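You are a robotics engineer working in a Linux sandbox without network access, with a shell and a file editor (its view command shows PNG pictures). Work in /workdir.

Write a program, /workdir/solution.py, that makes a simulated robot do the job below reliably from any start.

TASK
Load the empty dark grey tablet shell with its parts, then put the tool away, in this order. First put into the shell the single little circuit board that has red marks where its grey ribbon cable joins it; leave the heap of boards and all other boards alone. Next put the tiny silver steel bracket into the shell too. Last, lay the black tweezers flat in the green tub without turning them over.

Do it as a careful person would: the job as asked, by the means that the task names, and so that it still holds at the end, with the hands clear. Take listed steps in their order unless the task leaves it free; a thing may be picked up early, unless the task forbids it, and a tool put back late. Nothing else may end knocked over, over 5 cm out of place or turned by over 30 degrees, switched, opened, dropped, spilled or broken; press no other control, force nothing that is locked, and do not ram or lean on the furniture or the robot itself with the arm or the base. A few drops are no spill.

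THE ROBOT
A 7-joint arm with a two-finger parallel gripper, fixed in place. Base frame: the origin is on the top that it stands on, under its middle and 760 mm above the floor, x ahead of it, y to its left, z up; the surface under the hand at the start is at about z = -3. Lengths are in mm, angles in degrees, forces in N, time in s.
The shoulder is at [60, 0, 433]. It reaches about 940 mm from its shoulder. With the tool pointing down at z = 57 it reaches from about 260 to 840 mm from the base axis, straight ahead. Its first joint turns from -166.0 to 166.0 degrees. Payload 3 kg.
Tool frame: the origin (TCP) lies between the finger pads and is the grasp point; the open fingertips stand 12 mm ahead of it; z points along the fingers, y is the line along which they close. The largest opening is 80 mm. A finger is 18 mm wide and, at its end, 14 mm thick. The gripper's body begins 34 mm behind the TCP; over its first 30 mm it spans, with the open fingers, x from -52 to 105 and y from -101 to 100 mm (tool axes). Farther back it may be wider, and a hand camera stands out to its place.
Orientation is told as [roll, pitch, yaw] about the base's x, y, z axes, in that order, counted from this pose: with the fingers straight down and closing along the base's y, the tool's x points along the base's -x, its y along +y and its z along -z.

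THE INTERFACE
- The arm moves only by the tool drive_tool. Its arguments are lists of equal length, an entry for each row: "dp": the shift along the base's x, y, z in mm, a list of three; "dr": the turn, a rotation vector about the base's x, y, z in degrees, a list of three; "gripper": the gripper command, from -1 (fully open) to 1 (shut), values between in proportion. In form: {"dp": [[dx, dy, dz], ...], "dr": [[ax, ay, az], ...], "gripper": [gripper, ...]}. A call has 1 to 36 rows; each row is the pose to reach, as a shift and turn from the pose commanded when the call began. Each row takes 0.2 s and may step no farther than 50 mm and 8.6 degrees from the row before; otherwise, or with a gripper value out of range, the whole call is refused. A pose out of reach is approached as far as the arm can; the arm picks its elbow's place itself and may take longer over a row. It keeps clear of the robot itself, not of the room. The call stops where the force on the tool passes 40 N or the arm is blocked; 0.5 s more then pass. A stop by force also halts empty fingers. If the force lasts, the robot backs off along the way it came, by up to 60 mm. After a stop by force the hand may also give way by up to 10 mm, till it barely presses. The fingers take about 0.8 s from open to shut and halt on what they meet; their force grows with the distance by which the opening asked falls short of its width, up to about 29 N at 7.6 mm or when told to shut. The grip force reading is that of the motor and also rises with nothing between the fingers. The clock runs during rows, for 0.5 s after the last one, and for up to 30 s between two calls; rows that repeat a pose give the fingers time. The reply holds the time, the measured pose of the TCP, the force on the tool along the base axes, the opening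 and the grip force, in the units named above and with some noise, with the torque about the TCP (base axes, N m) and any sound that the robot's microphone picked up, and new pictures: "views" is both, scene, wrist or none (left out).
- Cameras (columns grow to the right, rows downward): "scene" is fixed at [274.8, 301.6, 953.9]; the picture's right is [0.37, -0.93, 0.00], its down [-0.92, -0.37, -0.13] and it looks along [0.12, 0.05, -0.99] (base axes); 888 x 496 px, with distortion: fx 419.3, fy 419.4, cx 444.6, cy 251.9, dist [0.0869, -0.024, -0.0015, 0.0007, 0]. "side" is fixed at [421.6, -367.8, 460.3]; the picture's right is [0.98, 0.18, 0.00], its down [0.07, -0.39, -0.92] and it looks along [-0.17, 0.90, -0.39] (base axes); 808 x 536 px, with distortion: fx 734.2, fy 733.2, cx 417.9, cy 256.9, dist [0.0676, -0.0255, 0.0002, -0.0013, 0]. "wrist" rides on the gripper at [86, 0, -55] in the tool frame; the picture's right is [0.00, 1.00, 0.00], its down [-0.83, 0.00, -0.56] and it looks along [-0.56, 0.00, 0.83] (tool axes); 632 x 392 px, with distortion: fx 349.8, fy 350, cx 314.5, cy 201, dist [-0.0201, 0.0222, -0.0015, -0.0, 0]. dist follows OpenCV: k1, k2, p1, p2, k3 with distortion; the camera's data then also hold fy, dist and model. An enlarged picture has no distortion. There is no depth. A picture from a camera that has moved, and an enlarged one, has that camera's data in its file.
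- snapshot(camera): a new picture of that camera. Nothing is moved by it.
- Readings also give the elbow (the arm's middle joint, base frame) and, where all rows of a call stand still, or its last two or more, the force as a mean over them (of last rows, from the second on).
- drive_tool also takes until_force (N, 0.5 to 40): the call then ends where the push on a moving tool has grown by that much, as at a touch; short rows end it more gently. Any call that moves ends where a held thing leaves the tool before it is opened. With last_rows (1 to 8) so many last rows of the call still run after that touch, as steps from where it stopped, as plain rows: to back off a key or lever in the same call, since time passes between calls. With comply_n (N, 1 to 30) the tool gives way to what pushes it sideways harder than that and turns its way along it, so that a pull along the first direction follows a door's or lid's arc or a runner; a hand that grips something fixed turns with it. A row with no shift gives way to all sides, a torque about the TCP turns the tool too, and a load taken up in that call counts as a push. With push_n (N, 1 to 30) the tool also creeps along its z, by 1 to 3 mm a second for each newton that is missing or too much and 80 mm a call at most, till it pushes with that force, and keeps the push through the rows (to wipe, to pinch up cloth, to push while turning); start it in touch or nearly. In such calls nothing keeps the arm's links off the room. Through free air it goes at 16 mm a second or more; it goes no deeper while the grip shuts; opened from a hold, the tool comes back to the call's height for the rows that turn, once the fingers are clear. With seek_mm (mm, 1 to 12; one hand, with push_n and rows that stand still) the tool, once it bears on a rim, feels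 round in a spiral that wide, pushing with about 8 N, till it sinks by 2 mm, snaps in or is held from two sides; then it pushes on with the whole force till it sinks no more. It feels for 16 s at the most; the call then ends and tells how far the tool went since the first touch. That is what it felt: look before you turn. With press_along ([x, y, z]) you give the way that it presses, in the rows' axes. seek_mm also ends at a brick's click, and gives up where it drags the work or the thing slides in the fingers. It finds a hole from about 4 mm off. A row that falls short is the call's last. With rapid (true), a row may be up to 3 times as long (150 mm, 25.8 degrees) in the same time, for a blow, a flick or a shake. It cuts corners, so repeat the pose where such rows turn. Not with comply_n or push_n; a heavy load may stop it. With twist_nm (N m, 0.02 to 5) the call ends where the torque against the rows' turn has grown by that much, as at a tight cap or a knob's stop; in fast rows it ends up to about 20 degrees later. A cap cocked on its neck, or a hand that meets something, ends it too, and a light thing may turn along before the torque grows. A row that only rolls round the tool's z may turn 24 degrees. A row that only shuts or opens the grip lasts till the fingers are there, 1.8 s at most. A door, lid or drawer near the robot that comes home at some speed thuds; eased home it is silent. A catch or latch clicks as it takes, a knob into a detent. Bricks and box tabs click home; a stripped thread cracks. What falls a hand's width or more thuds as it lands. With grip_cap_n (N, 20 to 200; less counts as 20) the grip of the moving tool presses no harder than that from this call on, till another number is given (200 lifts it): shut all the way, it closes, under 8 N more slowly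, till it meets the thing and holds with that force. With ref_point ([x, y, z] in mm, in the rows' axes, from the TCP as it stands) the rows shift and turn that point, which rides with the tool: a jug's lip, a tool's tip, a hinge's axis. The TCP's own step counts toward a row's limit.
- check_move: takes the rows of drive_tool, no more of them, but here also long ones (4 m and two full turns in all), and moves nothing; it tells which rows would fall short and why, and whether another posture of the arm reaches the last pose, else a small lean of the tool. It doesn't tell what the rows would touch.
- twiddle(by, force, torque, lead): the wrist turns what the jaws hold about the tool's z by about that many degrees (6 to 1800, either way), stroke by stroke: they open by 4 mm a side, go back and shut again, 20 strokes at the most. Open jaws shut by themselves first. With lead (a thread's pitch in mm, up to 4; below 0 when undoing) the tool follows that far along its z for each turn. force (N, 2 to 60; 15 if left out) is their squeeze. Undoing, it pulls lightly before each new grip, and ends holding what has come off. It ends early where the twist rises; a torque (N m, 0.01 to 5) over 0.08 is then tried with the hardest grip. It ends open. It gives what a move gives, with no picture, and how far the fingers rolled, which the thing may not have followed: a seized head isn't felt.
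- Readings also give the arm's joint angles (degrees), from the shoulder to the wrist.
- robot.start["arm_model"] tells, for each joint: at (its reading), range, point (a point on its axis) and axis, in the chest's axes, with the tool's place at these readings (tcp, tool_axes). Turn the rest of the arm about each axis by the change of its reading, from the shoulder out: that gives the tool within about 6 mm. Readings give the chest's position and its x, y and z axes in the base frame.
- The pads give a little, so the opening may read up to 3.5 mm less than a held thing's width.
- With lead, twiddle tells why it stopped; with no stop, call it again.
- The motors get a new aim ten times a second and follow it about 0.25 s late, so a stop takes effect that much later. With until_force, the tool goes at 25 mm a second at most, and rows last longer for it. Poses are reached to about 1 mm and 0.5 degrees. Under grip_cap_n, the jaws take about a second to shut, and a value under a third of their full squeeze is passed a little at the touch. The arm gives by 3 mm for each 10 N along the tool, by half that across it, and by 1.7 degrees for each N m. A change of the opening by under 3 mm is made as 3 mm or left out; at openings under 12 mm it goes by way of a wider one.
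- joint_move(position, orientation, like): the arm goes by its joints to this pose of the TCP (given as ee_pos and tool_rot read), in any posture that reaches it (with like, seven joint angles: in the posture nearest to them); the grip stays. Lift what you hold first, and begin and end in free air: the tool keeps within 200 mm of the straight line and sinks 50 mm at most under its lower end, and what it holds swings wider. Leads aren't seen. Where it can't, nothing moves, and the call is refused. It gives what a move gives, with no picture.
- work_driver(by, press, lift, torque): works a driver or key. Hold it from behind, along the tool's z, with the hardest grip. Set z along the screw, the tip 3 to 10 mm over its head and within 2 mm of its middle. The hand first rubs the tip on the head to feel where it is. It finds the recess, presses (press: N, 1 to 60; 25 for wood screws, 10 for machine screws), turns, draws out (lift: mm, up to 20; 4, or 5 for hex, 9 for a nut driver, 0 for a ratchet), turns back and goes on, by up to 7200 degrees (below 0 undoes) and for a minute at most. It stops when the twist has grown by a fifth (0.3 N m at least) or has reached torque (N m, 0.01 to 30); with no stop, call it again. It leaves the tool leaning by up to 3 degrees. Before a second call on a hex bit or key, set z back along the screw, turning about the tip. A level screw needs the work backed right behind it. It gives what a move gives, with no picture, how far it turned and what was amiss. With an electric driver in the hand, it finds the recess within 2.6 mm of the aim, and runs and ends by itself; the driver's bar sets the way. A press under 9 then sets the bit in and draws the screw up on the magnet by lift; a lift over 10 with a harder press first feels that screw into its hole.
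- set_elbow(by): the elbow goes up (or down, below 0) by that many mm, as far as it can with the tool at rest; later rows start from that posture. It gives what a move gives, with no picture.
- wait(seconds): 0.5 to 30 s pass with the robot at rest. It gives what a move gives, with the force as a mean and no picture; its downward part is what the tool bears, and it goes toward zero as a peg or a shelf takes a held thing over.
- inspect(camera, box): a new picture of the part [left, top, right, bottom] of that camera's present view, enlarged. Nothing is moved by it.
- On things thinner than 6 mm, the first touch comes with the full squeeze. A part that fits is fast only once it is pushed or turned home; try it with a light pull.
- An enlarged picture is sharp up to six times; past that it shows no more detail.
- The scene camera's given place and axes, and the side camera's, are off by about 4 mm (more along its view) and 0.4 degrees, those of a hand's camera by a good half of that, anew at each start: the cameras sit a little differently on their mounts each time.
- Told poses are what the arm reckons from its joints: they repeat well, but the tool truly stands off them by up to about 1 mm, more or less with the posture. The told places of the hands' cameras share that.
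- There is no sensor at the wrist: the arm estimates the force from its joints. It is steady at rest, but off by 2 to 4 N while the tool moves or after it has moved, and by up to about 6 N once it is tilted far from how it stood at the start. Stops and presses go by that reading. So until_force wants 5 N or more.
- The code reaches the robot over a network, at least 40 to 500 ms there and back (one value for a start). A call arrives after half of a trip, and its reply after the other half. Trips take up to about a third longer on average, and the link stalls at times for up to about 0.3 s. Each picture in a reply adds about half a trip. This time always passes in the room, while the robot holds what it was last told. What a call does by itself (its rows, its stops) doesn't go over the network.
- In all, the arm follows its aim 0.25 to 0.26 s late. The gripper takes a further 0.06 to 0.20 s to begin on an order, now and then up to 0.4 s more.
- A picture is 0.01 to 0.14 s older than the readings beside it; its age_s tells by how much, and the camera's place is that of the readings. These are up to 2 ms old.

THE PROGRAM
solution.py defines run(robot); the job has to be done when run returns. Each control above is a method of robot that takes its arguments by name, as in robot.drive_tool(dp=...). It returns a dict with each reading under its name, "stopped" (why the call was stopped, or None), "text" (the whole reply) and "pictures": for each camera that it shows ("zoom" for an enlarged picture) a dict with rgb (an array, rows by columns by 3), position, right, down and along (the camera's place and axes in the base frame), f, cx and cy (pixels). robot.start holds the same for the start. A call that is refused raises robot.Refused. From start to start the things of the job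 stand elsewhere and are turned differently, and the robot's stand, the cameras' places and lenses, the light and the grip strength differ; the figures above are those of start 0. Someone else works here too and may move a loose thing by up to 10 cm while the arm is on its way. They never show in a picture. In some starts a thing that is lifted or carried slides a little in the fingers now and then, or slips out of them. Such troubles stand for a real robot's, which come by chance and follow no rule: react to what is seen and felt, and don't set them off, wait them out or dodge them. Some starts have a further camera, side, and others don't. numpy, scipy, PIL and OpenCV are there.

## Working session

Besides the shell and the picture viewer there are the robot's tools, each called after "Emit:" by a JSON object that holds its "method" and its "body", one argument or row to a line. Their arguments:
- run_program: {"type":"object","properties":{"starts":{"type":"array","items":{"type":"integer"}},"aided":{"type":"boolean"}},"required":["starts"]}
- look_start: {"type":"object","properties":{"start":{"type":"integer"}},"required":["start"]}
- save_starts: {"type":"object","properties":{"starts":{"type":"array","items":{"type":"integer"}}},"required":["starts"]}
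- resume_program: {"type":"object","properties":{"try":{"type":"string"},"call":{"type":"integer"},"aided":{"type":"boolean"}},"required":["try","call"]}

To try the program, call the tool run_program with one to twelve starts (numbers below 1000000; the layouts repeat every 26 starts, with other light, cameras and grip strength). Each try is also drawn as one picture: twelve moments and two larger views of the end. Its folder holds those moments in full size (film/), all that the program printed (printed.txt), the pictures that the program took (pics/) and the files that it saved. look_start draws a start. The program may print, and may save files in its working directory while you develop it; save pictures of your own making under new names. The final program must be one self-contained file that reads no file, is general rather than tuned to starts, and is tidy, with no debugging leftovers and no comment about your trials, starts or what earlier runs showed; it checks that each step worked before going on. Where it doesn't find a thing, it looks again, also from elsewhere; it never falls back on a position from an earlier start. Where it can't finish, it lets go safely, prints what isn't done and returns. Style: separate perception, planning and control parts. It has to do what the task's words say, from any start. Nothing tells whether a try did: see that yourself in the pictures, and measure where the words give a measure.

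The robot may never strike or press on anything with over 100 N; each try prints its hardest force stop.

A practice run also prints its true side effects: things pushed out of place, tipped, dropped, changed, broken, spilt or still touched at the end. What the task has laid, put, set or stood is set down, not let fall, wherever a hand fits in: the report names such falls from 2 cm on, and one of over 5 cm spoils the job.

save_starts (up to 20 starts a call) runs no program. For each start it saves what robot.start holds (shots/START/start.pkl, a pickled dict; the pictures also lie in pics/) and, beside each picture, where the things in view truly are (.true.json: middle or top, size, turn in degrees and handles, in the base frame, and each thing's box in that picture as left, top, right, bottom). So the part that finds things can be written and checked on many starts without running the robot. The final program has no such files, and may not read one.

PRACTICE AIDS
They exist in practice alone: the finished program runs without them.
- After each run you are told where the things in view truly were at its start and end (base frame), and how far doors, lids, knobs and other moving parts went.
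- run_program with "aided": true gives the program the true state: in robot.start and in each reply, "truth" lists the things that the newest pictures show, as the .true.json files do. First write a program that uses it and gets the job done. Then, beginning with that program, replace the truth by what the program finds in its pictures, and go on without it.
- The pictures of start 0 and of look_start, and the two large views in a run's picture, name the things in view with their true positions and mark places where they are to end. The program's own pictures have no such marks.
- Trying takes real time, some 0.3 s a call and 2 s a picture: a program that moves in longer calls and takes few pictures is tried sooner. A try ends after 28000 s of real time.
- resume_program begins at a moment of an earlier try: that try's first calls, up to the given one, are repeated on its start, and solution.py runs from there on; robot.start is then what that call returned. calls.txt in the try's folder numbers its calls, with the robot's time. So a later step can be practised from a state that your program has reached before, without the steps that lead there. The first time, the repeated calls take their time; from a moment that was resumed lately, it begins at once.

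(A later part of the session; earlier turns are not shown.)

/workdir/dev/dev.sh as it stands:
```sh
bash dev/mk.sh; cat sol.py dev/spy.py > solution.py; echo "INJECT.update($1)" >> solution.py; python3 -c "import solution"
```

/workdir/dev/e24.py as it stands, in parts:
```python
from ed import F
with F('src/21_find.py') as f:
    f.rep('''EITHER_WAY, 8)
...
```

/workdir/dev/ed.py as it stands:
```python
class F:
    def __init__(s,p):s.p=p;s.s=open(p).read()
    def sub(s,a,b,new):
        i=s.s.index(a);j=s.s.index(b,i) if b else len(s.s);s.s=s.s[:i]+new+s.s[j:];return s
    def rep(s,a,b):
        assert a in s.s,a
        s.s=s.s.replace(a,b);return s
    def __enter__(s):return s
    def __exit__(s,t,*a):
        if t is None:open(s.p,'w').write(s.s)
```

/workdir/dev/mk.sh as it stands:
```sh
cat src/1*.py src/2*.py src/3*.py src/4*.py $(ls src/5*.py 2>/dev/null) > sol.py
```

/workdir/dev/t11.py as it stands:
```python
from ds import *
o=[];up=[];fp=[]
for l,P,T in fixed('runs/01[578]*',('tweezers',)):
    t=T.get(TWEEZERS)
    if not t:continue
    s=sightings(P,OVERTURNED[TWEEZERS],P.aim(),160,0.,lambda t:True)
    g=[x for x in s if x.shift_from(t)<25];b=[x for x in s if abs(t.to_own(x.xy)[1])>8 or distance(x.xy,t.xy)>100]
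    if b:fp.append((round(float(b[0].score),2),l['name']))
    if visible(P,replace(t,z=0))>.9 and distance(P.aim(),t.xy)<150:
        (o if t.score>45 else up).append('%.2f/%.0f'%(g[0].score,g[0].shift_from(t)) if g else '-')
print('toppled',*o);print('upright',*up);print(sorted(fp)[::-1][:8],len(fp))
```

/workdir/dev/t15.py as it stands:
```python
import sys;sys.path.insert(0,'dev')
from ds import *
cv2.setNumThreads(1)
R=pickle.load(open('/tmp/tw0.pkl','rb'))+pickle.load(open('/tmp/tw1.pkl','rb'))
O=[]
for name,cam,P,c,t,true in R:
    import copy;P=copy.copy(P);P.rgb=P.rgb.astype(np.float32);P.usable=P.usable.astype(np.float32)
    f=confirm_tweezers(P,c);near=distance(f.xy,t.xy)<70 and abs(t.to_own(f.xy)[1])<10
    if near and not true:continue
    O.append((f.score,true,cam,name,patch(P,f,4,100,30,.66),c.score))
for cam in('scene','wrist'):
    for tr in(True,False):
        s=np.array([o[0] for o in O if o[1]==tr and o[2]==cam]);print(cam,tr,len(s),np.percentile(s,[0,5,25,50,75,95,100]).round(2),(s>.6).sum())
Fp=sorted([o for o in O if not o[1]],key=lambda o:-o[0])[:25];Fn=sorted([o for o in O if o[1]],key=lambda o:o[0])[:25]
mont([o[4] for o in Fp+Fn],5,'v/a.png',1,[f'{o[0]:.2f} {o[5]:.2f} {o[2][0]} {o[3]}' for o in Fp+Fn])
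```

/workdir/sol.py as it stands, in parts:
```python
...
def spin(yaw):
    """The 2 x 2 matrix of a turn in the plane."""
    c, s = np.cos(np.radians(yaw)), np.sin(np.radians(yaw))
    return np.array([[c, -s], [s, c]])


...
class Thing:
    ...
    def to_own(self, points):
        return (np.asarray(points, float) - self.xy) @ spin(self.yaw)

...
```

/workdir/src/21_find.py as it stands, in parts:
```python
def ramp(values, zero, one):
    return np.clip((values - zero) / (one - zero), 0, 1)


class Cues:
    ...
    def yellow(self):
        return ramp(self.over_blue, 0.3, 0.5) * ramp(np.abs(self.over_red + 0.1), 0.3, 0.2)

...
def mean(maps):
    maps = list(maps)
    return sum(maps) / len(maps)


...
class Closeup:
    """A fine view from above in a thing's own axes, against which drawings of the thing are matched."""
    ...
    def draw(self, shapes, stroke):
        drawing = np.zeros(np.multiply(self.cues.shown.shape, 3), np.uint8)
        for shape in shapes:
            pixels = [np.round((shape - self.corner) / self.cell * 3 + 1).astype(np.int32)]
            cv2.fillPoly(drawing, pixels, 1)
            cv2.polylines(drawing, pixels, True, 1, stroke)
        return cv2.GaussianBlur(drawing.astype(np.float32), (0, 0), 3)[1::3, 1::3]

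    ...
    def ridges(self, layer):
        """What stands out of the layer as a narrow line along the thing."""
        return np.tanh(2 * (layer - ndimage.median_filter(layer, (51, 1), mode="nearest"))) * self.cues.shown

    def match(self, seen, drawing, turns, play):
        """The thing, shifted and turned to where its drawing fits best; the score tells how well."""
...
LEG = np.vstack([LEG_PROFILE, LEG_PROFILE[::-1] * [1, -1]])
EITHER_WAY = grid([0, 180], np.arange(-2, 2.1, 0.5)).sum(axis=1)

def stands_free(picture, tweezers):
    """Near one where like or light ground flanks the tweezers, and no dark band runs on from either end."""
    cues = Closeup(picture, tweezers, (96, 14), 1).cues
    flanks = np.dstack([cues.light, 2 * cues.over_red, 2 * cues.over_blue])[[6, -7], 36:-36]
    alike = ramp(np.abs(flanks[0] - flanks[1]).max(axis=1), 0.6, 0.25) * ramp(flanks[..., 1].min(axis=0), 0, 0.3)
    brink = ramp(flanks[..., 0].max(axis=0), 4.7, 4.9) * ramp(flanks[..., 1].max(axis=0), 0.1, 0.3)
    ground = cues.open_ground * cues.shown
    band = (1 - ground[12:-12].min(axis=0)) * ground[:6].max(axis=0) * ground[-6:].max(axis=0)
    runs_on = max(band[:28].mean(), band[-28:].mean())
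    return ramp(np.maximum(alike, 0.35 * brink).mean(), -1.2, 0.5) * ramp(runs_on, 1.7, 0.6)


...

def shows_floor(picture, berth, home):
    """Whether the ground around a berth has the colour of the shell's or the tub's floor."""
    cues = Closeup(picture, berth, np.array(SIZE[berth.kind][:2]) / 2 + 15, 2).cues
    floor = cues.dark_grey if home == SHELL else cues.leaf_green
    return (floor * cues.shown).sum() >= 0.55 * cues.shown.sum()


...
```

```bash
cd /workdir && export PYTHONPATH=$PYTHONPATH:dev; python3 - <<'E'
from ed import F
with F('src/21_find.py') as f:
    f.sub('def stands_free(','def shows_floor','''def ends_free(picture, tweezers):
    """Near one unless a dark band runs on from either end, as it does in a gap or a seam."""
    cues = Closeup(picture, tweezers, (96, 14), 1).cues
    ground = cues.open_ground * cues.shown
    band = (1 - ground[12:-12].min(axis=0)) * ground[:6].max(axis=0) * ground[-6:].max(axis=0)
    return ramp(max(band[:28].mean(), band[-28:].mean()), 1.7, 0.6)


def confirm_tweezers_flank(picture, thing):
    """Matches the outline of the upper leg."""
    view = Closeup(picture, thing, (90, 22.5), 0.5)
    fit = view.match(view.ridges(view.cues.drab), lambda turn: view.draw([LEG @ spin(turn).T], 5), EITHER_WAY, 8)
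    cues = Closeup(picture, fit, (50, 8), 1).cues
    on_green, not_yellow = (cues.over_red[[0, -1]] > 0.08).all(axis=0).mean(), 1 - cues.yellow[6:-6].mean()
    trust = ramp(thing.score, -0.6, 0.6) * ramp(on_green, -1.5, 0.5) * not_yellow
    return replace(fit, score=fit.score * trust * ends_free(picture, fit))


def confirm_tweezers(picture, thing):
    """Matches the silhouette of the two legs, which tells the tips from the tail and tweezers from a seam."""
    view = Closeup(picture, thing, (90, 22.5), 0.5)
    x, rise = LEG[:, 0], LEG[:, 1:]
    spread = np.interp(x, [-38, 60], [0.5, 3.0])

    def drawing(turn):
        legs = [np.column_stack([x, side * spread]) @ spin(turn).T for side in (-1, 1)]
        parallax = rise / (picture.place[2] - view.plane)
        return view.draw([leg + (leg - thing.to_own(picture.place[:2])) * parallax for leg in legs], 5)

    fit = view.match(view.ridges(view.cues.black), drawing, EITHER_WAY, 8)
    cues = Closeup(picture, fit, (50, 8), 1).cues
    light, green, _ = flanks = np.array([cues.light, 2 * cues.over_red, 2 * cues.over_blue])[:, [0, -1]]
    alike = ramp(np.ptp(flanks, axis=1).max(axis=0), 0.6, 0.25) * ramp(green.min(axis=0), 0, 0.3)
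    at_brink = 0.35 * ramp(light.max(axis=0), 4.7, 4.9) * ramp(green.max(axis=0), 0.1, 0.3)
    shadow = np.median(cues.over_red[5:-5].min(axis=0) - 0.3 * green.mean(axis=0))      # keeps the ground's hue
    trust = ramp(thing.score, -0.6, 0.6) * ramp(np.maximum(alike, at_brink).mean(), -1.2, 0.5)
    return replace(fit, score=fit.score * trust * ramp(shadow, 0.3, -0.03) * ends_free(picture, fit))


''')
E
bash dev/mk.sh; python3 dev/t15.py & python3 dev/t11.py 2>&1 | grep -v upright; wait
```

```text
scene True 56 [0.61 0.64 0.73 0.8  0.83 0.94 0.95] 56
scene False 318 [0.19 0.25 0.3  0.38 0.44 0.52 0.64] 5
wrist True 116 [0.34 0.6  0.77 0.89 0.94 0.96 0.96] 109
wrist False 173 [0.2  0.28 0.32 0.36 0.42 0.51 0.6 ] 0
toppled 0.72/2 0.86/2 0.76/2 0.84/2 0.76/3 0.94/3 0.85/2 0.93/2 0.96/3 0.94/3 0.93/3 0.79/3 0.95/2 0.92/3 0.88/3 0.92/2
[(0.69, '015s7:63'), (0.64, '015s9:80'), (0.64, '015s7:81'), (0.53, '018s13:112'), (0.53, '015s12:82'), (0.52, '018s14:136'), (0.5, '017s20:95'), (0.5, '015s12:84')] 107
```

```bash
cd /workdir && bash dev/dev.sh && cp -r src src_bak3
```

```text
(no output)
```

Emit:
{"method": "run_program", "body": {
  "starts": [78,79,82,83,84,86,87,88,90,91,92,97],
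  "aided": true
}}

```text
start 78: the program ran to its end; ended at 217 s after 91 calls; force stops 0; side effects: none; picture: runs/030_start78/film.png
truly, at the start (base frame, mm): returned board middle [417.0, 601.0, 34.0], turned -45.0 degrees; tablet shell middle [236.0, 449.0, 5.0], turned -45.0 degrees; steel bracket middle [371.0, 588.0, 34.0], turned -161.0 degrees; tweezers middle [523.0, 249.0, 4.0], turned 148.0 degrees; green pass tub inside top [375.0, 332.0, 2.0], turned 135.0 degrees; belt tray middle [-131.0, 460.0, 4.0], turned 135.0 degrees; charging board middle [-10.0, 608.0, 3.0], turned 67.0 degrees; charging board middle [8.0, 624.0, 10.0], turned 71.0 degrees; charging board middle [26.0, 611.0, 3.0], turned 81.0 degrees; charging board middle [51.0, 624.0, 13.0], turned 83.0 degrees; foam sheet middle [174.0, 432.0, 0.0], its own corners [[351.0, 472.0, 1.0], [203.0, 590.0, 1.0], [-2.0, 393.0, -2.0], [145.0, 275.0, -2.0]], 100% lying open; face-down charging board middle [-6.0, 634.0, 5.0], turned 64.0 degrees; charging board middle [69.0, 611.0, 1.0], turned 97.0 degrees; face-down charging board middle [-38.0, 636.0, 2.0], turned 52.0 degrees; charging board middle [23.0, 636.0, 5.0], turned 77.0 degrees; charging board middle [43.0, 644.0, 15.0], turned 75.0 degrees
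truly, at the end (base frame, mm): returned board middle [200.0, 422.0, 5.0], turned 26.0 degrees; tablet shell middle [236.0, 449.0, 5.0], turned -45.0 degrees; steel bracket middle [237.0, 481.0, 5.0], turned -154.0 degrees; tweezers middle [377.0, 331.0, 6.0], turned -135.0 degrees; green pass tub inside top [375.0, 332.0, 2.0], turned 135.0 degrees; ribbon cable middle [242.0, 442.0, 4.0], turned to 0.6 degrees (shut 0.0, open 120.0); ribbon cable middle [301.0, 470.0, 5.0], turned to -2.6 degrees (shut 0.0, open 120.0); foam sheet middle [174.0, 432.0, 0.0], its own corners [[351.0, 472.0, 1.0], [203.0, 590.0, 1.0], [-2.0, 393.0, -2.0], [145.0, 275.0, -2.0]], 100% lying open; strap snap middle [224.0, 622.0, 11.0], turned -1.0 degrees; wrist strap middle [186.0, 622.0, 11.0], its own corners [[219.0, 624.0, 1.0], [218.0, 620.0, 1.0], [218.0, 620.0, 22.0], [218.0, 624.0, 22.0]], 17% lying open; green pass tub middle [375.0, 332.0, 18.0], turned 135.0 degrees; tweezer leg middle [376.0, 334.0, 6.0], turned to -0.0 degrees (shut 0.0, open 3.0); sponge middle [402.0, 586.0, 16.0]; charging board middle [69.0, 611.0, 1.0], turned 97.0 degrees; charging board middle [91.0, 647.0, 2.0], turned 80.0 degrees; charging board middle [51.0, 624.0, 13.0], turned 83.0 degrees
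truly, parts that move: ribbon cable turns from 0 (shut) to 120 (open) degrees: 4.4 at the start, 3.8 to 4.4 on the way, 3.8 at the end; ribbon cable turns from 0 (shut) to 120 (open) degrees: 8.2 at the start, 8.2 to 8.9 on the way, 8.9 at the end; ribbon cable turns from 0 (shut) to 120 (open) degrees: -8.6 at the start, -8.6 to -8.6 on the way, -8.6 at the end; ribbon cable turns from 0 (shut) to 120 (open) degrees: 4 at the start, 4 to 4 on the way, 4 at the end; ribbon cable turns from 0 (shut) to 120 (open) degrees: 14.1 at the start, 14.1 to 14.1 on the way, 14.1 at the end; ribbon cable turns from 0 (shut) to 120 (open) degrees: 5.8 at the start, 5.8 to 5.8 on the way, 5.8 at the end; ribbon cable turns from 0 (shut) to 120 (open) degrees: 24.2 at the start, 24.2 to 24.2 on the way, 24.2 at the end; ribbon cable turns from 0 (shut) to 120 (open) degrees: 8.9 at the start, 8.9 to 8.9 on the way, 8.9 at the end

start 79: the program ran to its end; ended at 320 s after 124 calls; force stops 0; side effects: none; picture: runs/030_start79/film.png
truly, at the start (base frame, mm): returned board middle [-20.0, -780.0, 34.0], turned 90.0 degrees; tablet shell middle [274.0, -829.0, 6.0], turned -88.0 degrees; steel bracket middle [29.0, -784.0, 34.0], turned 61.0 degrees; tweezers middle [137.0, -482.0, 4.0], turned 157.0 degrees; green pass tub inside top [200.0, -620.0, 2.0], turned -90.0 degrees; tiny screw middle [-42.0, -423.0, 17.0], turned -56.0 degrees; tiny screw middle [-53.0, -412.0, 17.0], turned 128.0 degrees; tiny screw middle [-55.0, -407.0, 17.0], turned 129.0 degrees; screw shaker middle [-10.0, -415.0, 15.0], turned -70.0 degrees; ribbon cable middle [-20.0, -669.0, 21.0], turned to 8.2 degrees (shut 0.0, open 120.0); tweezer leg middle [140.0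, -480.0, 4.0], turned to -0.0 degrees (shut 0.0, open 3.0); ribbon cable middle [-20.0, -734.0, 31.0], turned to 4.4 degrees (shut 0.0, open 120.0); emergency stop middle [231.0, -335.0, 86.0], slid to 0.0 (shut 0.0, open 6.0); green pass tub middle [200.0, -620.0, 18.0], turned -90.0 degrees; sponge middle [0.0, -780.0, 16.0]; belt stop button middle [225.0, -253.0, 62.0], slid to -0.0 (shut 0.0, open 4.0)
truly, at the end (base frame, mm): returned board middle [307.0, -808.0, 5.0], turned -159.0 degrees; tablet shell middle [274.0, -831.0, 5.0], turned -82.0 degrees; steel bracket middle [247.0, -799.0, 5.0], turned 9.0 degrees; tweezers middle [199.0, -620.0, 6.0], turned -179.0 degrees; green pass tub inside top [200.0, -619.0, 2.0], turned -90.0 degrees; ribbon cable middle [264.0, -824.0, 4.0], turned to 0.6 degrees (shut 0.0, open 120.0); ribbon cable middle [202.0, -848.0, 4.0], turned to -0.6 degrees (shut 0.0, open 120.0); foam sheet middle [271.0, -833.0, 0.0], its own corners [[118.0, -736.0, 1.0], [139.0, -923.0, 1.0], [424.0, -929.0, -2.0], [403.0, -742.0, -2.0]], 100% lying open; green pass tub middle [200.0, -619.0, 18.0], turned -90.0 degrees; tweezer leg middle [200.0, -617.0, 6.0], turned to -0.0 degrees (shut 0.0, open 3.0); strap snap middle [102.0, -931.0, 11.0], turned 134.0 degrees; wrist strap middle [128.0, -959.0, 11.0], its own corners [[105.0, -936.0, 1.0], [107.0, -934.0, 1.0], [107.0, -934.0, 22.0], [105.0, -937.0, 22.0]], 17% lying open; sponge middle [0.0, -780.0, 16.0]; charging board middle [219.0, -1033.0, 1.0], turned -128.0 degrees; charging board middle [223.0, -1055.0, 13.0], turned -142.0 degrees; charging board middle [178.0, -1043.0, 2.0], turned -145.0 degrees
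truly, parts that move: ribbon cable turns from 0 (shut) to 120 (open) degrees: 8.2 at the start, 8.2 to 10 on the way, 10 at the end; tweezer leg turns from 0 (shut) to 3 (open) degrees: -0 at the start, -0 to 2.8 on the way, -0 at the end; ribbon cable turns from 0 (shut) to 120 (open) degrees: 4.4 at the start, 4.4 to 4.4 on the way, 4.4 at the end; emergency stop slides from 0 (shut) to 6 (open) mm: 0 at the start, 0 to 0 on the way, 0 at the end; belt stop button slides from 0 (shut) to 4 (open) mm: -0 at the start, -0 to -0 on the way, -0 at the end; ribbon cable turns from 0 (shut) to 120 (open) degrees: -8.6 at the start, -8.6 to -8.6 on the way, -8.6 at the end; ribbon cable turns from 0 (shut) to 120 (open) degrees: -0.2 at the start, -0.2 to -0.2 on the way, -0.2 at the end; ribbon cable turns from 0 (shut) to 120 (open) degrees: -1.9 at the start, -1.9 to -1.9 on the way, -1.9 at the end

start 82: the program ran to its end; ended at 233 s after 88 calls; force stops 0; side effects: none; picture: runs/030_start82/film.png
truly, at the start (base frame, mm): returned board middle [417.0, 531.0, 34.0], turned -45.0 degrees; tablet shell middle [230.0, 384.0, 5.0], turned 134.0 degrees; steel bracket middle [392.0, 475.0, 34.0], turned -165.0 degrees; tweezers middle [601.0, 400.0, 4.0], turned -95.0 degrees; green pass tub inside top [375.0, 262.0, 2.0], turned 135.0 degrees; wrist strap middle [186.0, 552.0, 11.0], its own corners [[219.0, 553.0, 1.0], [218.0, 549.0, 1.0], [218.0, 549.0, 22.0], [218.0, 553.0, 22.0]], 17% lying open; charging board middle [51.0, 553.0, 13.0], turned 83.0 degrees; strap snap middle [224.0, 551.0, 11.0], turned -1.0 degrees; charging board middle [61.0, 584.0, 19.0], turned 81.0 degrees; charging board middle [85.0, 596.0, 17.0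], turned 88.0 degrees; charging board middle [69.0, 540.0, 1.0], turned 97.0 degrees; charging board middle [43.0, 573.0, 15.0], turned 75.0 degrees; charging board middle [59.0, 577.0, 11.0], turned 77.0 degrees; charging board middle [63.0, 563.0, 5.0], turned 87.0 degrees; charging board middle [80.0, 587.0, 9.0], turned 84.0 degrees; charging board middle [65.0, 606.0, 20.0], turned 68.0 degrees
truly, at the end (base frame, mm): returned board middle [190.0, 355.0, 5.0], turned 24.0 degrees; tablet shell middle [231.0, 384.0, 5.0], turned 134.0 degrees; steel bracket middle [227.0, 411.0, 5.0], turned -159.0 degrees; tweezers middle [374.0, 261.0, 6.0], turned -135.0 degrees; green pass tub inside top [375.0, 262.0, 2.0], turned 135.0 degrees; ribbon cable middle [232.0, 374.0, 4.0], turned to 0.6 degrees (shut 0.0, open 120.0); foam sheet middle [174.0, 362.0, 0.0], its own corners [[351.0, 401.0, 1.0], [203.0, 519.0, 1.0], [-2.0, 322.0, -2.0], [145.0, 204.0, -2.0]], 100% lying open; ribbon cable middle [293.0, 401.0, 4.0], turned to -0.6 degrees (shut 0.0, open 120.0); strap snap middle [224.0, 551.0, 11.0], turned -1.0 degrees; wrist strap middle [186.0, 552.0, 11.0], its own corners [[219.0, 553.0, 1.0], [218.0, 549.0, 1.0], [218.0, 549.0, 22.0], [218.0, 553.0, 22.0]], 17% lying open; green pass tub middle [375.0, 262.0, 18.0], turned 135.0 degrees; tweezer leg middle [373.0, 264.0, 6.0], turned to -0.0 degrees (shut 0.0, open 3.0); sponge middle [401.0, 514.0, 16.0]; charging board middle [69.0, 540.0, 1.0], turned 97.0 degrees; charging board middle [51.0, 553.0, 13.0], turned 83.0 degrees; charging board middle [91.0, 576.0, 2.0], turned 80.0 degrees
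truly, parts that move: ribbon cable turns from 0 (shut) to 120 (open) degrees: 4.4 at the start, 4.4 to 4.4 on the way, 4.4 at the end; ribbon cable turns from 0 (shut) to 120 (open) degrees: 8.2 at the start, 8.2 to 8.7 on the way, 8.7 at the end; tweezer leg turns from 0 (shut) to 3 (open) degrees: -0 at the start, -0 to 2.8 on the way, -0 at the end; ribbon cable turns from 0 (shut) to 120 (open) degrees: -8.6 at the start, -8.6 to -8.6 on the way, -8.6 at the end; ribbon cable turns from 0 (shut) to 120 (open) degrees: 4.4 at the start, 4.4 to 4.4 on the way, 4.4 at the end; ribbon cable turns from 0 (shut) to 120 (open) degrees: 9.1 at the start, 9.1 to 9.1 on the way, 9.1 at the end; ribbon cable turns from 0 (shut) to 120 (open) degrees: 3.6 at the start, 2.7 to 3.6 on the way, 2.7 at the end; ribbon cable turns from 0 (shut) to 120 (open) degrees: 9.3 at the start, 9.3 to 9.3 on the way, 9.3 at the end

start 83: the program ran to its end; ended at 370 s after 129 calls; force stops 0; side effects: none; picture: runs/030_start83/film.png
truly, at the start (base frame, mm): returned board middle [417.0, 531.0, 34.0], turned -45.0 degrees; tablet shell middle [204.0, 389.0, 5.0], turned 56.0 degrees; steel bracket middle [377.0, 501.0, 34.0], turned -117.0 degrees; tweezers middle [510.0, 193.0, 4.0], turned -70.0 degrees; green pass tub inside top [375.0, 262.0, 2.0], turned 135.0 degrees; emergency stop middle [554.0, 38.0, 86.0], slid to 0.0 (shut 0.0, open 6.0); tweezer leg middle [507.0, 194.0, 4.0], turned to -0.0 degrees (shut 0.0, open 3.0); green pass tub middle [375.0, 262.0, 18.0], turned 135.0 degrees; belt speed dial middle [563.0, -52.0, 65.0], turned to 0.0 degrees (shut 0.0, open 90.0); belt stop button middle [617.0, -16.0, 62.0], slid to -0.0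 (shut 0.0, open 4.0); belt start button middle [652.0, -51.0, 62.0], slid to -0.0 (shut 0.0, open 4.0); belt mains switch middle [607.0, -96.0, 65.0], turned to 90.0 degrees (shut 0.0, open 90.0); screw shaker middle [668.0, 265.0, 15.0], turned 155.0 degrees; ribbon cable middle [495.0, 452.0, 21.0], turned to 8.2 degrees (shut 0.0, open 120.0); blue test tub middle [407.0, -194.0, 18.0], turned -135.0 degrees; ribbon cable middle [449.0, 498.0, 31.0], turned to 4.4 degrees (shut 0.0, open 120.0)
truly, at the end (base frame, mm): returned board middle [170.0, 410.0, 5.0], turned -14.0 degrees; tablet shell middle [204.0, 389.0, 5.0], turned 56.0 degrees; steel bracket middle [211.0, 359.0, 5.0], turned 176.0 degrees; tweezers middle [372.0, 260.0, 6.0], turned -135.0 degrees; green pass tub inside top [375.0, 262.0, 2.0], turned 135.0 degrees; foam sheet middle [174.0, 362.0, 0.0], its own corners [[351.0, 401.0, 1.0], [203.0, 519.0, 1.0], [-2.0, 322.0, -2.0], [145.0, 204.0, -2.0]], 100% lying open; ribbon cable middle [215.0, 399.0, 4.0], turned to 0.6 degrees (shut 0.0, open 120.0); ribbon cable middle [279.0, 383.0, 4.0], turned to -0.6 degrees (shut 0.0, open 120.0); green pass tub middle [375.0, 262.0, 18.0], turned 135.0 degrees; tweezer leg middle [373.0, 261.0, 3.0], turned to -0.0 degrees (shut 0.0, open 3.0); wrist strap middle [186.0, 552.0, 11.0], its own corners [[219.0, 553.0, 1.0], [218.0, 549.0, 1.0], [218.0, 549.0, 22.0], [218.0, 553.0, 22.0]], 17% lying open; strap snap middle [224.0, 551.0, 11.0], turned -1.0 degrees; charging board middle [69.0, 540.0, 1.0], turned 97.0 degrees; charging board middle [51.0, 553.0, 13.0], turned 83.0 degrees; sponge middle [402.0, 515.0, 16.0]; charging board middle [63.0, 563.0, 5.0], turned 87.0 degrees
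truly, parts that move: emergency stop slides from 0 (shut) to 6 (open) mm: 0 at the start, 0 to 0 on the way, 0 at the end; tweezer leg turns from 0 (shut) to 3 (open) degrees: -0 at the start, -0 to 2.8 on the way, -0 at the end; belt speed dial turns from 0 (shut) to 90 (open) degrees: 0 at the start, 0 to 0 on the way, 0 at the end; belt stop button slides from 0 (shut) to 4 (open) mm: -0 at the start, -0 to -0 on the way, -0 at the end; belt start button slides from 0 (shut) to 4 (open) mm: -0 at the start, -0 to -0 on the way, -0 at the end; belt mains switch turns from 0 (shut) to 90 (open) degrees: 90 at the start, 90 to 90 on the way, 90 at the end; ribbon cable turns from 0 (shut) to 120 (open) degrees: 8.2 at the start, 8.2 to 9.6 on the way, 9.6 at the end; ribbon cable turns from 0 (shut) to 120 (open) degrees: 4.4 at the start, 4.4 to 4.4 on the way, 4.4 at the end

start 84: the program ran to its end; ended at 216 s after 90 calls; force stops 0; side effects: none; picture: runs/030_start84/film.png
truly, at the start (base frame, mm): returned board middle [346.0, 601.0, 34.0], turned -45.0 degrees; tablet shell middle [185.0, 435.0, 5.0], turned 142.0 degrees; steel bracket middle [315.0, 604.0, 34.0], turned 27.0 degrees; tweezers middle [424.0, 523.0, 4.0], turned 152.0 degrees; green pass tub inside top [304.0, 332.0, 2.0], turned 135.0 degrees; charging board middle [-20.0, 624.0, 13.0], turned 83.0 degrees; charging board middle [-27.0, 644.0, 15.0], turned 75.0 degrees; charging board middle [-45.0, 611.0, 3.0], turned 81.0 degrees; charging board middle [-1.0, 611.0, 1.0], turned 97.0 degrees; charging board middle [-63.0, 624.0, 10.0], turned 71.0 degrees; charging board middle [-10.0, 655.0, 19.0], turned 81.0 degrees; charging board middle [-80.0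, 608.0, 3.0], turned 67.0 degrees; charging board middle [-8.0, 634.0, 5.0], turned 87.0 degrees; charging board middle [-12.0, 648.0, 11.0], turned 77.0 degrees; charging board middle [-48.0, 636.0, 5.0], turned 77.0 degrees; face-down charging board middle [-77.0, 634.0, 5.0], turned 64.0 degrees
truly, at the end (base frame, mm): returned board middle [202.0, 470.0, 5.0], turned -109.0 degrees; tablet shell middle [185.0, 435.0, 5.0], turned 142.0 degrees; steel bracket middle [143.0, 426.0, 5.0], turned 52.0 degrees; tweezers middle [301.0, 330.0, 6.0], turned 45.0 degrees; green pass tub inside top [304.0, 332.0, 2.0], turned 135.0 degrees; ribbon cable middle [166.0, 364.0, 5.0], turned to -2.7 degrees (shut 0.0, open 120.0); ribbon cable middle [187.0, 426.0, 4.0], turned to 0.6 degrees (shut 0.0, open 120.0); foam sheet middle [103.0, 432.0, 0.0], its own corners [[280.0, 472.0, 1.0], [133.0, 590.0, 1.0], [-73.0, 393.0, -2.0], [74.0, 275.0, -2.0]], 100% lying open; green pass tub middle [304.0, 332.0, 18.0], turned 135.0 degrees; tweezer leg middle [301.0, 326.0, 6.0], turned to -0.0 degrees (shut 0.0, open 3.0); strap snap middle [153.0, 622.0, 11.0], turned -1.0 degrees; wrist strap middle [115.0, 622.0, 11.0], its own corners [[148.0, 624.0, 1.0], [148.0, 620.0, 1.0], [148.0, 620.0, 22.0], [148.0, 624.0, 22.0]], 17% lying open; sponge middle [332.0, 587.0, 16.0]; charging board middle [-1.0, 611.0, 1.0], turned 97.0 degrees; charging board middle [-20.0, 624.0, 13.0], turned 83.0 degrees; charging board middle [20.0, 647.0, 2.0], turned 80.0 degrees
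truly, parts that move: ribbon cable turns from 0 (shut) to 120 (open) degrees: 4.4 at the start, 4.4 to 4.4 on the way, 4.4 at the end; ribbon cable turns from 0 (shut) to 120 (open) degrees: 8.2 at the start, 8.2 to 8.8 on the way, 8.8 at the end; tweezer leg turns from 0 (shut) to 3 (open) degrees: -0 at the start, -0 to 2.8 on the way, -0 at the end; ribbon cable turns from 0 (shut) to 120 (open) degrees: -8.6 at the start, -8.6 to -8.6 on the way, -8.6 at the end; ribbon cable turns from 0 (shut) to 120 (open) degrees: 3.9 at the start, 3.9 to 3.9 on the way, 3.9 at the end; ribbon cable turns from 0 (shut) to 120 (open) degrees: 2.9 at the start, 2.9 to 2.9 on the way, 2.9 at the end; ribbon cable turns from 0 (shut) to 120 (open) degrees: 8.9 at the start, 8.9 to 8.9 on the way, 8.9 at the end; ribbon cable turns from 0 (shut) to 120 (open) degrees: 12.5 at the start, 12.5 to 12.5 on the way, 12.5 at the end

start 86: the program ran to its end; ended at 238 s after 90 calls; force stops 0; side effects: none; picture: runs/030_start86/film.png
truly, at the start (base frame, mm): returned board middle [170.0, 720.0, 34.0], turned 0.0 degrees; tablet shell middle [166.0, 488.0, 5.0], turned 8.0 degrees; steel bracket middle [192.0, 683.0, 34.0], turned -12.0 degrees; tweezers middle [347.0, 755.0, 4.0], turned -154.0 degrees; green pass tub inside top [330.0, 500.0, 2.0], turned 180.0 degrees; green pass tub middle [330.0, 500.0, 18.0], turned 180.0 degrees; emergency stop middle [615.0, 469.0, 86.0], slid to 0.0 (shut 0.0, open 6.0); ribbon cable middle [626.0, 223.0, 3.0], turned to -0.6 degrees (shut 0.0, open 120.0); belt speed dial middle [685.0, 411.0, 65.0], turned to 0.0 degrees (shut 0.0, open 90.0); foam sheet middle [118.0, 429.0, 0.0], its own corners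 [[214.0, 582.0, 1.0], [27.0, 561.0, 1.0], [21.0, 276.0, -2.0], [208.0, 297.0, -2.0]], 100% lying open; ribbon cable middle [626.0, 177.0, 3.0], turned to -0.6 degrees (shut 0.0, open 120.0); blue test tub middle [675.0, 200.0, 18.0], turned -90.0 degrees; belt stop button middle [697.0, 475.0, 62.0], slid to -0.0 (shut 0.0, open 4.0); ribbon cable middle [692.0, 223.0, 3.0], turned to 0.6 degrees (shut 0.0, open 120.0); ribbon cable middle [692.0, 177.0, 3.0], turned to 0.6 degrees (shut 0.0, open 120.0); belt mains switch middle [747.0, 411.0, 65.0], turned to 90.0 degrees (shut 0.0, open 90.0)
truly, at the end (base frame, mm): returned board middle [150.0, 529.0, 5.0], turned -60.0 degrees; tablet shell middle [166.0, 487.0, 5.0], turned 9.0 degrees; steel bracket middle [148.0, 459.0, 5.0], turned -53.0 degrees; tweezers middle [328.0, 496.0, 6.0], turned 90.0 degrees; green pass tub inside top [330.0, 500.0, 2.0], turned 180.0 degrees; foam sheet middle [118.0, 429.0, 0.0], its own corners [[214.0, 582.0, 1.0], [27.0, 561.0, 1.0], [21.0, 276.0, -2.0], [208.0, 297.0, -2.0]], 100% lying open; ribbon cable middle [174.0, 489.0, 4.0], turned to 0.6 degrees (shut 0.0, open 120.0); ribbon cable middle [207.0, 432.0, 4.0], turned to -0.6 degrees (shut 0.0, open 120.0); green pass tub middle [330.0, 500.0, 18.0], turned 180.0 degrees; tweezer leg middle [331.0, 494.0, 6.0], turned to -0.0 degrees (shut 0.0, open 3.0); wrist strap middle [-8.0, 572.0, 11.0], its own corners [[14.0, 595.0, 1.0], [17.0, 593.0, 1.0], [16.0, 593.0, 22.0], [14.0, 595.0, 22.0]], 17% lying open; strap snap middle [19.0, 598.0, 11.0], turned 44.0 degrees; charging board middle [-83.0, 481.0, 1.0], turned 142.0 degrees; charging board middle [-105.0, 477.0, 13.0], turned 128.0 degrees; sponge middle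 [173.0, 696.0, 16.0]; charging board middle [-93.0, 522.0, 2.0], turned 125.0 degrees
truly, parts that move: emergency stop slides from 0 (shut) to 6 (open) mm: 0 at the start, 0 to 0 on the way, 0 at the end; ribbon cable turns from 0 (shut) to 120 (open) degrees: -0.6 at the start, -0.6 to -0.6 on the way, -0.6 at the end; belt speed dial turns from 0 (shut) to 90 (open) degrees: 0 at the start, 0 to 0 on the way, 0 at the end; ribbon cable turns from 0 (shut) to 120 (open) degrees: -0.6 at the start, -0.6 to -0.6 on the way, -0.6 at the end; belt stop button slides from 0 (shut) to 4 (open) mm: -0 at the start, -0 to -0 on the way, -0 at the end; ribbon cable turns from 0 (shut) to 120 (open) degrees: 0.6 at the start, 0.6 to 0.6 on the way, 0.6 at the end; ribbon cable turns from 0 (shut) to 120 (open) degrees: 0.6 at the start, 0.6 to 0.6 on the way, 0.6 at the end; belt mains switch turns from 0 (shut) to 90 (open) degrees: 90 at the start, 90 to 90 on the way, 90 at the end

start 87: the program ran to its end; ended at 207 s after 85 calls; force stops 0; side effects: none; picture: runs/030_start87/film.png
truly, at the start (base frame, mm): returned board middle [270.0, 720.0, 34.0], turned 0.0 degrees; tablet shell middle [273.0, 498.0, 5.0], turned 17.0 degrees; steel bracket middle [270.0, 665.0, 34.0], turned 180.0 degrees; tweezers middle [464.0, 695.0, 4.0], turned 111.0 degrees; green pass tub inside top [430.0, 500.0, 2.0], turned 180.0 degrees; foam sheet middle [218.0, 429.0, 0.0], its own corners [[314.0, 581.0, 1.0], [127.0, 561.0, 1.0], [121.0, 276.0, -2.0], [308.0, 297.0, -2.0]], 100% lying open; strap snap middle [119.0, 598.0, 11.0], turned 44.0 degrees; wrist strap middle [92.0, 571.0, 11.0], its own corners [[114.0, 595.0, 1.0], [117.0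, 593.0, 1.0], [116.0, 592.0, 22.0], [114.0, 595.0, 22.0]], 17% lying open; green pass tub middle [430.0, 500.0, 18.0], turned 180.0 degrees; sponge middle [270.0, 700.0, 16.0]; charging board middle [17.0, 481.0, 1.0], turned 142.0 degrees; charging board middle [-5.0, 477.0, 13.0], turned 128.0 degrees; ribbon cable middle [316.0, 720.0, 31.0], turned to 4.4 degrees (shut 0.0, open 120.0); charging board middle [7.0, 522.0, 2.0], turned 125.0 degrees; charging board middle [-3.0, 493.0, 5.0], turned 132.0 degrees; charging board middle [-11.0, 531.0, 17.0], turned 133.0 degrees
truly, at the end (base frame, mm): returned board middle [254.0, 533.0, 5.0], turned -53.0 degrees; tablet shell middle [273.0, 498.0, 5.0], turned 17.0 degrees; steel bracket middle [262.0, 461.0, 5.0], turned 126.0 degrees; tweezers middle [427.0, 497.0, 6.0], turned 90.0 degrees; green pass tub inside top [430.0, 500.0, 2.0], turned 180.0 degrees; ribbon cable middle [322.0, 444.0, 6.0], turned to -4.6 degrees (shut 0.0, open 120.0); ribbon cable middle [282.0, 497.0, 4.0], turned to 0.6 degrees (shut 0.0, open 120.0); foam sheet middle [218.0, 429.0, 0.0], its own corners [[314.0, 581.0, 1.0], [127.0, 561.0, 1.0], [121.0, 276.0, -2.0], [308.0, 297.0, -2.0]], 100% lying open; green pass tub middle [430.0, 500.0, 18.0], turned 180.0 degrees; tweezer leg middle [430.0, 495.0, 6.0], turned to -0.0 degrees (shut 0.0, open 3.0); strap snap middle [119.0, 598.0, 11.0], turned 44.0 degrees; wrist strap middle [92.0, 571.0, 11.0], its own corners [[114.0, 595.0, 1.0], [117.0, 593.0, 1.0], [116.0, 592.0, 22.0], [114.0, 595.0, 22.0]], 17% lying open; sponge middle [270.0, 700.0, 16.0]; charging board middle [17.0, 481.0, 1.0], turned 142.0 degrees; charging board middle [-5.0, 477.0, 13.0], turned 128.0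 degrees; charging board middle [7.0, 522.0, 2.0], turned 125.0 degrees
truly, parts that move: ribbon cable turns from 0 (shut) to 120 (open) degrees: 4.4 at the start, 4.4 to 4.4 on the way, 4.4 at the end; ribbon cable turns from 0 (shut) to 120 (open) degrees: 4.4 at the start, 3.6 to 4.4 on the way, 3.6 at the end; ribbon cable turns from 0 (shut) to 120 (open) degrees: 8.2 at the start, 8.2 to 8.7 on the way, 8.7 at the end; tweezer leg turns from 0 (shut) to 3 (open) degrees: -0 at the start, -0 to 2.8 on the way, -0 at the end; ribbon cable turns from 0 (shut) to 120 (open) degrees: -8.6 at the start, -8.6 to -8.6 on the way, -8.6 at the end; ribbon cable turns from 0 (shut) to 120 (open) degrees: 8.9 at the start, 8.9 to 9.2 on the way, 9.2 at the end; ribbon cable turns from 0 (shut) to 120 (open) degrees: 13.7 at the start, 13.7 to 13.7 on the way, 13.7 at the end; ribbon cable turns from 0 (shut) to 120 (open) degrees: 5.6 at the start, 5.6 to 5.6 on the way, 5.6 at the end

start 88: the program ran to its end; ended at 231 s after 87 calls; force stops 0; side effects: none; picture: runs/030_start88/film.png
truly, at the start (base frame, mm): returned board middle [417.0, 601.0, 34.0], turned -45.0 degrees; tablet shell middle [258.0, 431.0, 5.0], turned 137.0 degrees; steel bracket middle [393.0, 560.0, 34.0], turned -180.0 degrees; tweezers middle [559.0, 470.0, 4.0], turned 87.0 degrees; green pass tub inside top [375.0, 332.0, 2.0], turned 135.0 degrees; green pass tub middle [375.0, 332.0, 18.0], turned 135.0 degrees; foam sheet middle [174.0, 432.0, 0.0], its own corners [[351.0, 472.0, 1.0], [203.0, 590.0, 1.0], [-2.0, 393.0, -2.0], [145.0, 275.0, -2.0]], 100% lying open; ribbon cable middle [449.0, 569.0, 31.0], turned to 4.4 degrees (shut 0.0,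 open 120.0); sponge middle [403.0, 587.0, 16.0]; strap snap middle [224.0, 622.0, 11.0], turned -1.0 degrees; ribbon cable middle [495.0, 523.0, 21.0], turned to 8.1 degrees (shut 0.0, open 120.0); wrist strap middle [186.0, 622.0, 11.0], its own corners [[219.0, 624.0, 1.0], [218.0, 620.0, 1.0], [218.0, 620.0, 22.0], [218.0, 624.0, 22.0]], 17% lying open; tweezer leg middle [562.0, 468.0, 4.0], turned to -0.0 degrees (shut 0.0, open 3.0); charging board middle [69.0, 611.0, 1.0], turned 97.0 degrees; emergency stop middle [554.0, 109.0, 86.0], slid to 0.0 (shut 0.0, open 6.0); charging board middle [51.0, 624.0, 13.0], turned 83.0 degrees
truly, at the end (base frame, mm): returned board middle [226.0, 398.0, 5.0], turned 27.0 degrees; tablet shell middle [258.0, 431.0, 5.0], turned 137.0 degrees; steel bracket middle [250.0, 453.0, 5.0], turned -172.0 degrees; tweezers middle [375.0, 331.0, 6.0], turned 45.0 degrees; green pass tub inside top [375.0, 332.0, 2.0], turned 135.0 degrees; ribbon cable middle [267.0, 419.0, 4.0], turned to 0.6 degrees (shut 0.0, open 120.0); foam sheet middle [174.0, 432.0, 0.0], its own corners [[351.0, 472.0, 1.0], [203.0, 590.0, 1.0], [-2.0, 393.0, -2.0], [145.0, 275.0, -2.0]], 100% lying open; ribbon cable middle [326.0, 449.0, 4.0], turned to -0.6 degrees (shut 0.0, open 120.0); green pass tub middle [375.0, 332.0, 18.0], turned 135.0 degrees; tweezer leg middle [376.0, 328.0, 6.0], turned to -0.0 degrees (shut 0.0, open 3.0); strap snap middle [224.0, 622.0, 11.0], turned -1.0 degrees; wrist strap middle [186.0, 622.0, 11.0], its own corners [[219.0, 624.0, 1.0], [218.0, 620.0, 1.0], [218.0, 620.0, 22.0], [218.0, 624.0, 22.0]], 17% lying open; sponge middle [402.0, 585.0, 16.0]; charging board middle [69.0, 611.0, 1.0], turned 97.0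 degrees; charging board middle [91.0, 647.0, 2.0], turned 80.0 degrees; charging board middle [51.0, 624.0, 13.0], turned 83.0 degrees
truly, parts that move: ribbon cable turns from 0 (shut) to 120 (open) degrees: 4.4 at the start, 3.7 to 4.4 on the way, 3.7 at the end; ribbon cable turns from 0 (shut) to 120 (open) degrees: 8.1 at the start, 8.1 to 8.9 on the way, 8.9 at the end; tweezer leg turns from 0 (shut) to 3 (open) degrees: -0 at the start, -0 to 2.8 on the way, -0 at the end; emergency stop slides from 0 (shut) to 6 (open) mm: 0 at the start, 0 to 0 on the way, 0 at the end; ribbon cable turns from 0 (shut) to 120 (open) degrees: -8.6 at the start, -8.6 to -8.6 on the way, -8.6 at the end; ribbon cable turns from 0 (shut) to 120 (open) degrees: 9.3 at the start, 9.3 to 9.3 on the way, 9.3 at the end; ribbon cable turns from 0 (shut) to 120 (open) degrees: 2.5 at the start, 2.5 to 2.5 on the way, 2.5 at the end; ribbon cable turns from 0 (shut) to 120 (open) degrees: 9.4 at the start, 9.4 to 9.4 on the way, 9.4 at the end

start 90: the program ran to its end; ended at 226 s after 87 calls; force stops 0; side effects: none; picture: runs/030_start90/film.png
truly, at the start (base frame, mm): returned board middle [-20.0, -730.0, 34.0], turned 90.0 degrees; tablet shell middle [274.0, -779.0, 6.0], turned -88.0 degrees; steel bracket middle [38.0, -710.0, 34.0], turned 173.0 degrees; tweezers middle [137.0, -410.0, 4.0], turned 105.0 degrees; green pass tub inside top [200.0, -570.0, 2.0], turned -90.0 degrees; emergency stop middle [231.0, -285.0, 86.0], slid to 0.0 (shut 0.0, open 6.0); belt speed dial middle [289.0, -215.0, 65.0], turned to 0.0 degrees (shut 0.0, open 90.0); belt stop button middle [225.0, -203.0, 62.0], slid to -0.0 (shut 0.0, open 4.0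); belt mains switch middle [289.0, -153.0, 65.0], turned to 90.0 degrees (shut 0.0, open 90.0); ribbon cable middle [477.0, -274.0, 3.0], turned to -0.6 degrees (shut 0.0, open 120.0); belt start button middle [225.0, -153.0, 62.0], slid to -0.0 (shut 0.0, open 4.0); blue test tub middle [500.0, -225.0, 18.0], turned 0.0 degrees; ribbon cable middle [523.0, -274.0, 3.0], turned to -0.6 degrees (shut 0.0, open 120.0); ribbon cable middle [477.0, -208.0, 3.0], turned to 0.6 degrees (shut 0.0, open 120.0); ribbon cable middle [523.0, -208.0, 3.0], turned to 0.6 degrees (shut 0.0, open 120.0); tweezer leg middle [140.0, -411.0, 4.0], turned to -0.0 degrees (shut 0.0, open 3.0)
truly, at the end (base frame, mm): returned board middle [236.0, -760.0, 5.0], turned -29.0 degrees; tablet shell middle [274.0, -779.0, 5.0], turned -88.0 degrees; steel bracket middle [294.0, -742.0, 5.0], turned 178.0 degrees; tweezers middle [199.0, -570.0, 6.0], turned -180.0 degrees; green pass tub inside top [200.0, -570.0, 2.0], turned -90.0 degrees; ribbon cable middle [276.0, -781.0, 4.0], turned to 0.6 degrees (shut 0.0, open 120.0); foam sheet middle [271.0, -783.0, 0.0], its own corners [[118.0, -686.0, 1.0], [139.0, -873.0, 1.0], [424.0, -879.0, -2.0], [403.0, -692.0, -2.0]], 100% lying open; ribbon cable middle [334.0, -813.0, 5.0], turned to -2.5 degrees (shut 0.0, open 120.0); green pass tub middle [200.0, -570.0, 18.0], turned -90.0 degrees; tweezer leg middle [201.0, -567.0, 6.0], turned to -0.0 degrees (shut 0.0, open 3.0); strap snap middle [102.0, -881.0, 11.0], turned 134.0 degrees; wrist strap middle [128.0, -909.0, 11.0], its own corners [[104.0, -886.0, 1.0], [107.0, -884.0, 1.0], [107.0, -884.0, 22.0], [104.0, -887.0, 22.0]], 17% lying open; charging board middle [219.0, -983.0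, 1.0], turned -128.0 degrees; sponge middle [0.0, -730.0, 16.0]; charging board middle [223.0, -1006.0, 13.0], turned -142.0 degrees; charging board middle [207.0, -1004.0, 5.0], turned -138.0 degrees
truly, parts that move: emergency stop slides from 0 (shut) to 6 (open) mm: 0 at the start, 0 to 0 on the way, 0 at the end; belt speed dial turns from 0 (shut) to 90 (open) degrees: 0 at the start, 0 to 0 on the way, 0 at the end; belt stop button slides from 0 (shut) to 4 (open) mm: -0 at the start, -0 to -0 on the way, -0 at the end; belt mains switch turns from 0 (shut) to 90 (open) degrees: 90 at the start, 90 to 90 on the way, 90 at the end; ribbon cable turns from 0 (shut) to 120 (open) degrees: -0.6 at the start, -0.6 to -0.6 on the way, -0.6 at the end; belt start button slides from 0 (shut) to 4 (open) mm: -0 at the start, -0 to -0 on the way, -0 at the end; ribbon cable turns from 0 (shut) to 120 (open) degrees: -0.6 at the start, -0.6 to -0.6 on the way, -0.6 at the end; ribbon cable turns from 0 (shut) to 120 (open) degrees: 0.6 at the start, 0.6 to 0.6 on the way, 0.6 at the end

start 91: the program ran to its end; ended at 214 s after 88 calls; force stops 0; side effects: none; picture: runs/030_start91/film.png
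truly, at the start (base frame, mm): returned board middle [170.0, 720.0, 34.0], turned 0.0 degrees; tablet shell middle [121.0, 426.0, 6.0], turned -178.0 degrees; steel bracket middle [170.0, 665.0, 34.0], turned 180.0 degrees; tweezers middle [426.0, 543.0, 4.0], turned 104.0 degrees; green pass tub inside top [330.0, 500.0, 2.0], turned 180.0 degrees; foam sheet middle [118.0, 429.0, 0.0], its own corners [[214.0, 582.0, 1.0], [27.0, 561.0, 1.0], [21.0, 276.0, -2.0], [208.0, 297.0, -2.0]], 100% lying open; strap snap middle [19.0, 598.0, 11.0], turned 44.0 degrees; wrist strap middle [-8.0, 572.0, 11.0], its own corners [[14.0, 595.0, 1.0], [17.0, 593.0, 1.0], [16.0, 593.0, 22.0], [14.0, 595.0, 22.0]], 17% lying open; sponge middle [170.0, 700.0, 16.0]; green pass tub middle [330.0, 500.0, 18.0], turned 180.0 degrees; ribbon cable middle [216.0, 720.0, 31.0], turned to 4.4 degrees (shut 0.0, open 120.0); charging board middle [-83.0, 481.0, 1.0], turned 142.0 degrees; earth cord middle [3.0, 692.0, 2.0]; charging board middle [-93.0, 522.0, 2.0], turned 125.0 degrees; charging board middle [-105.0, 477.0, 13.0], turned 128.0 degrees; charging board middle [-111.0, 531.0, 17.0], turned 133.0 degrees
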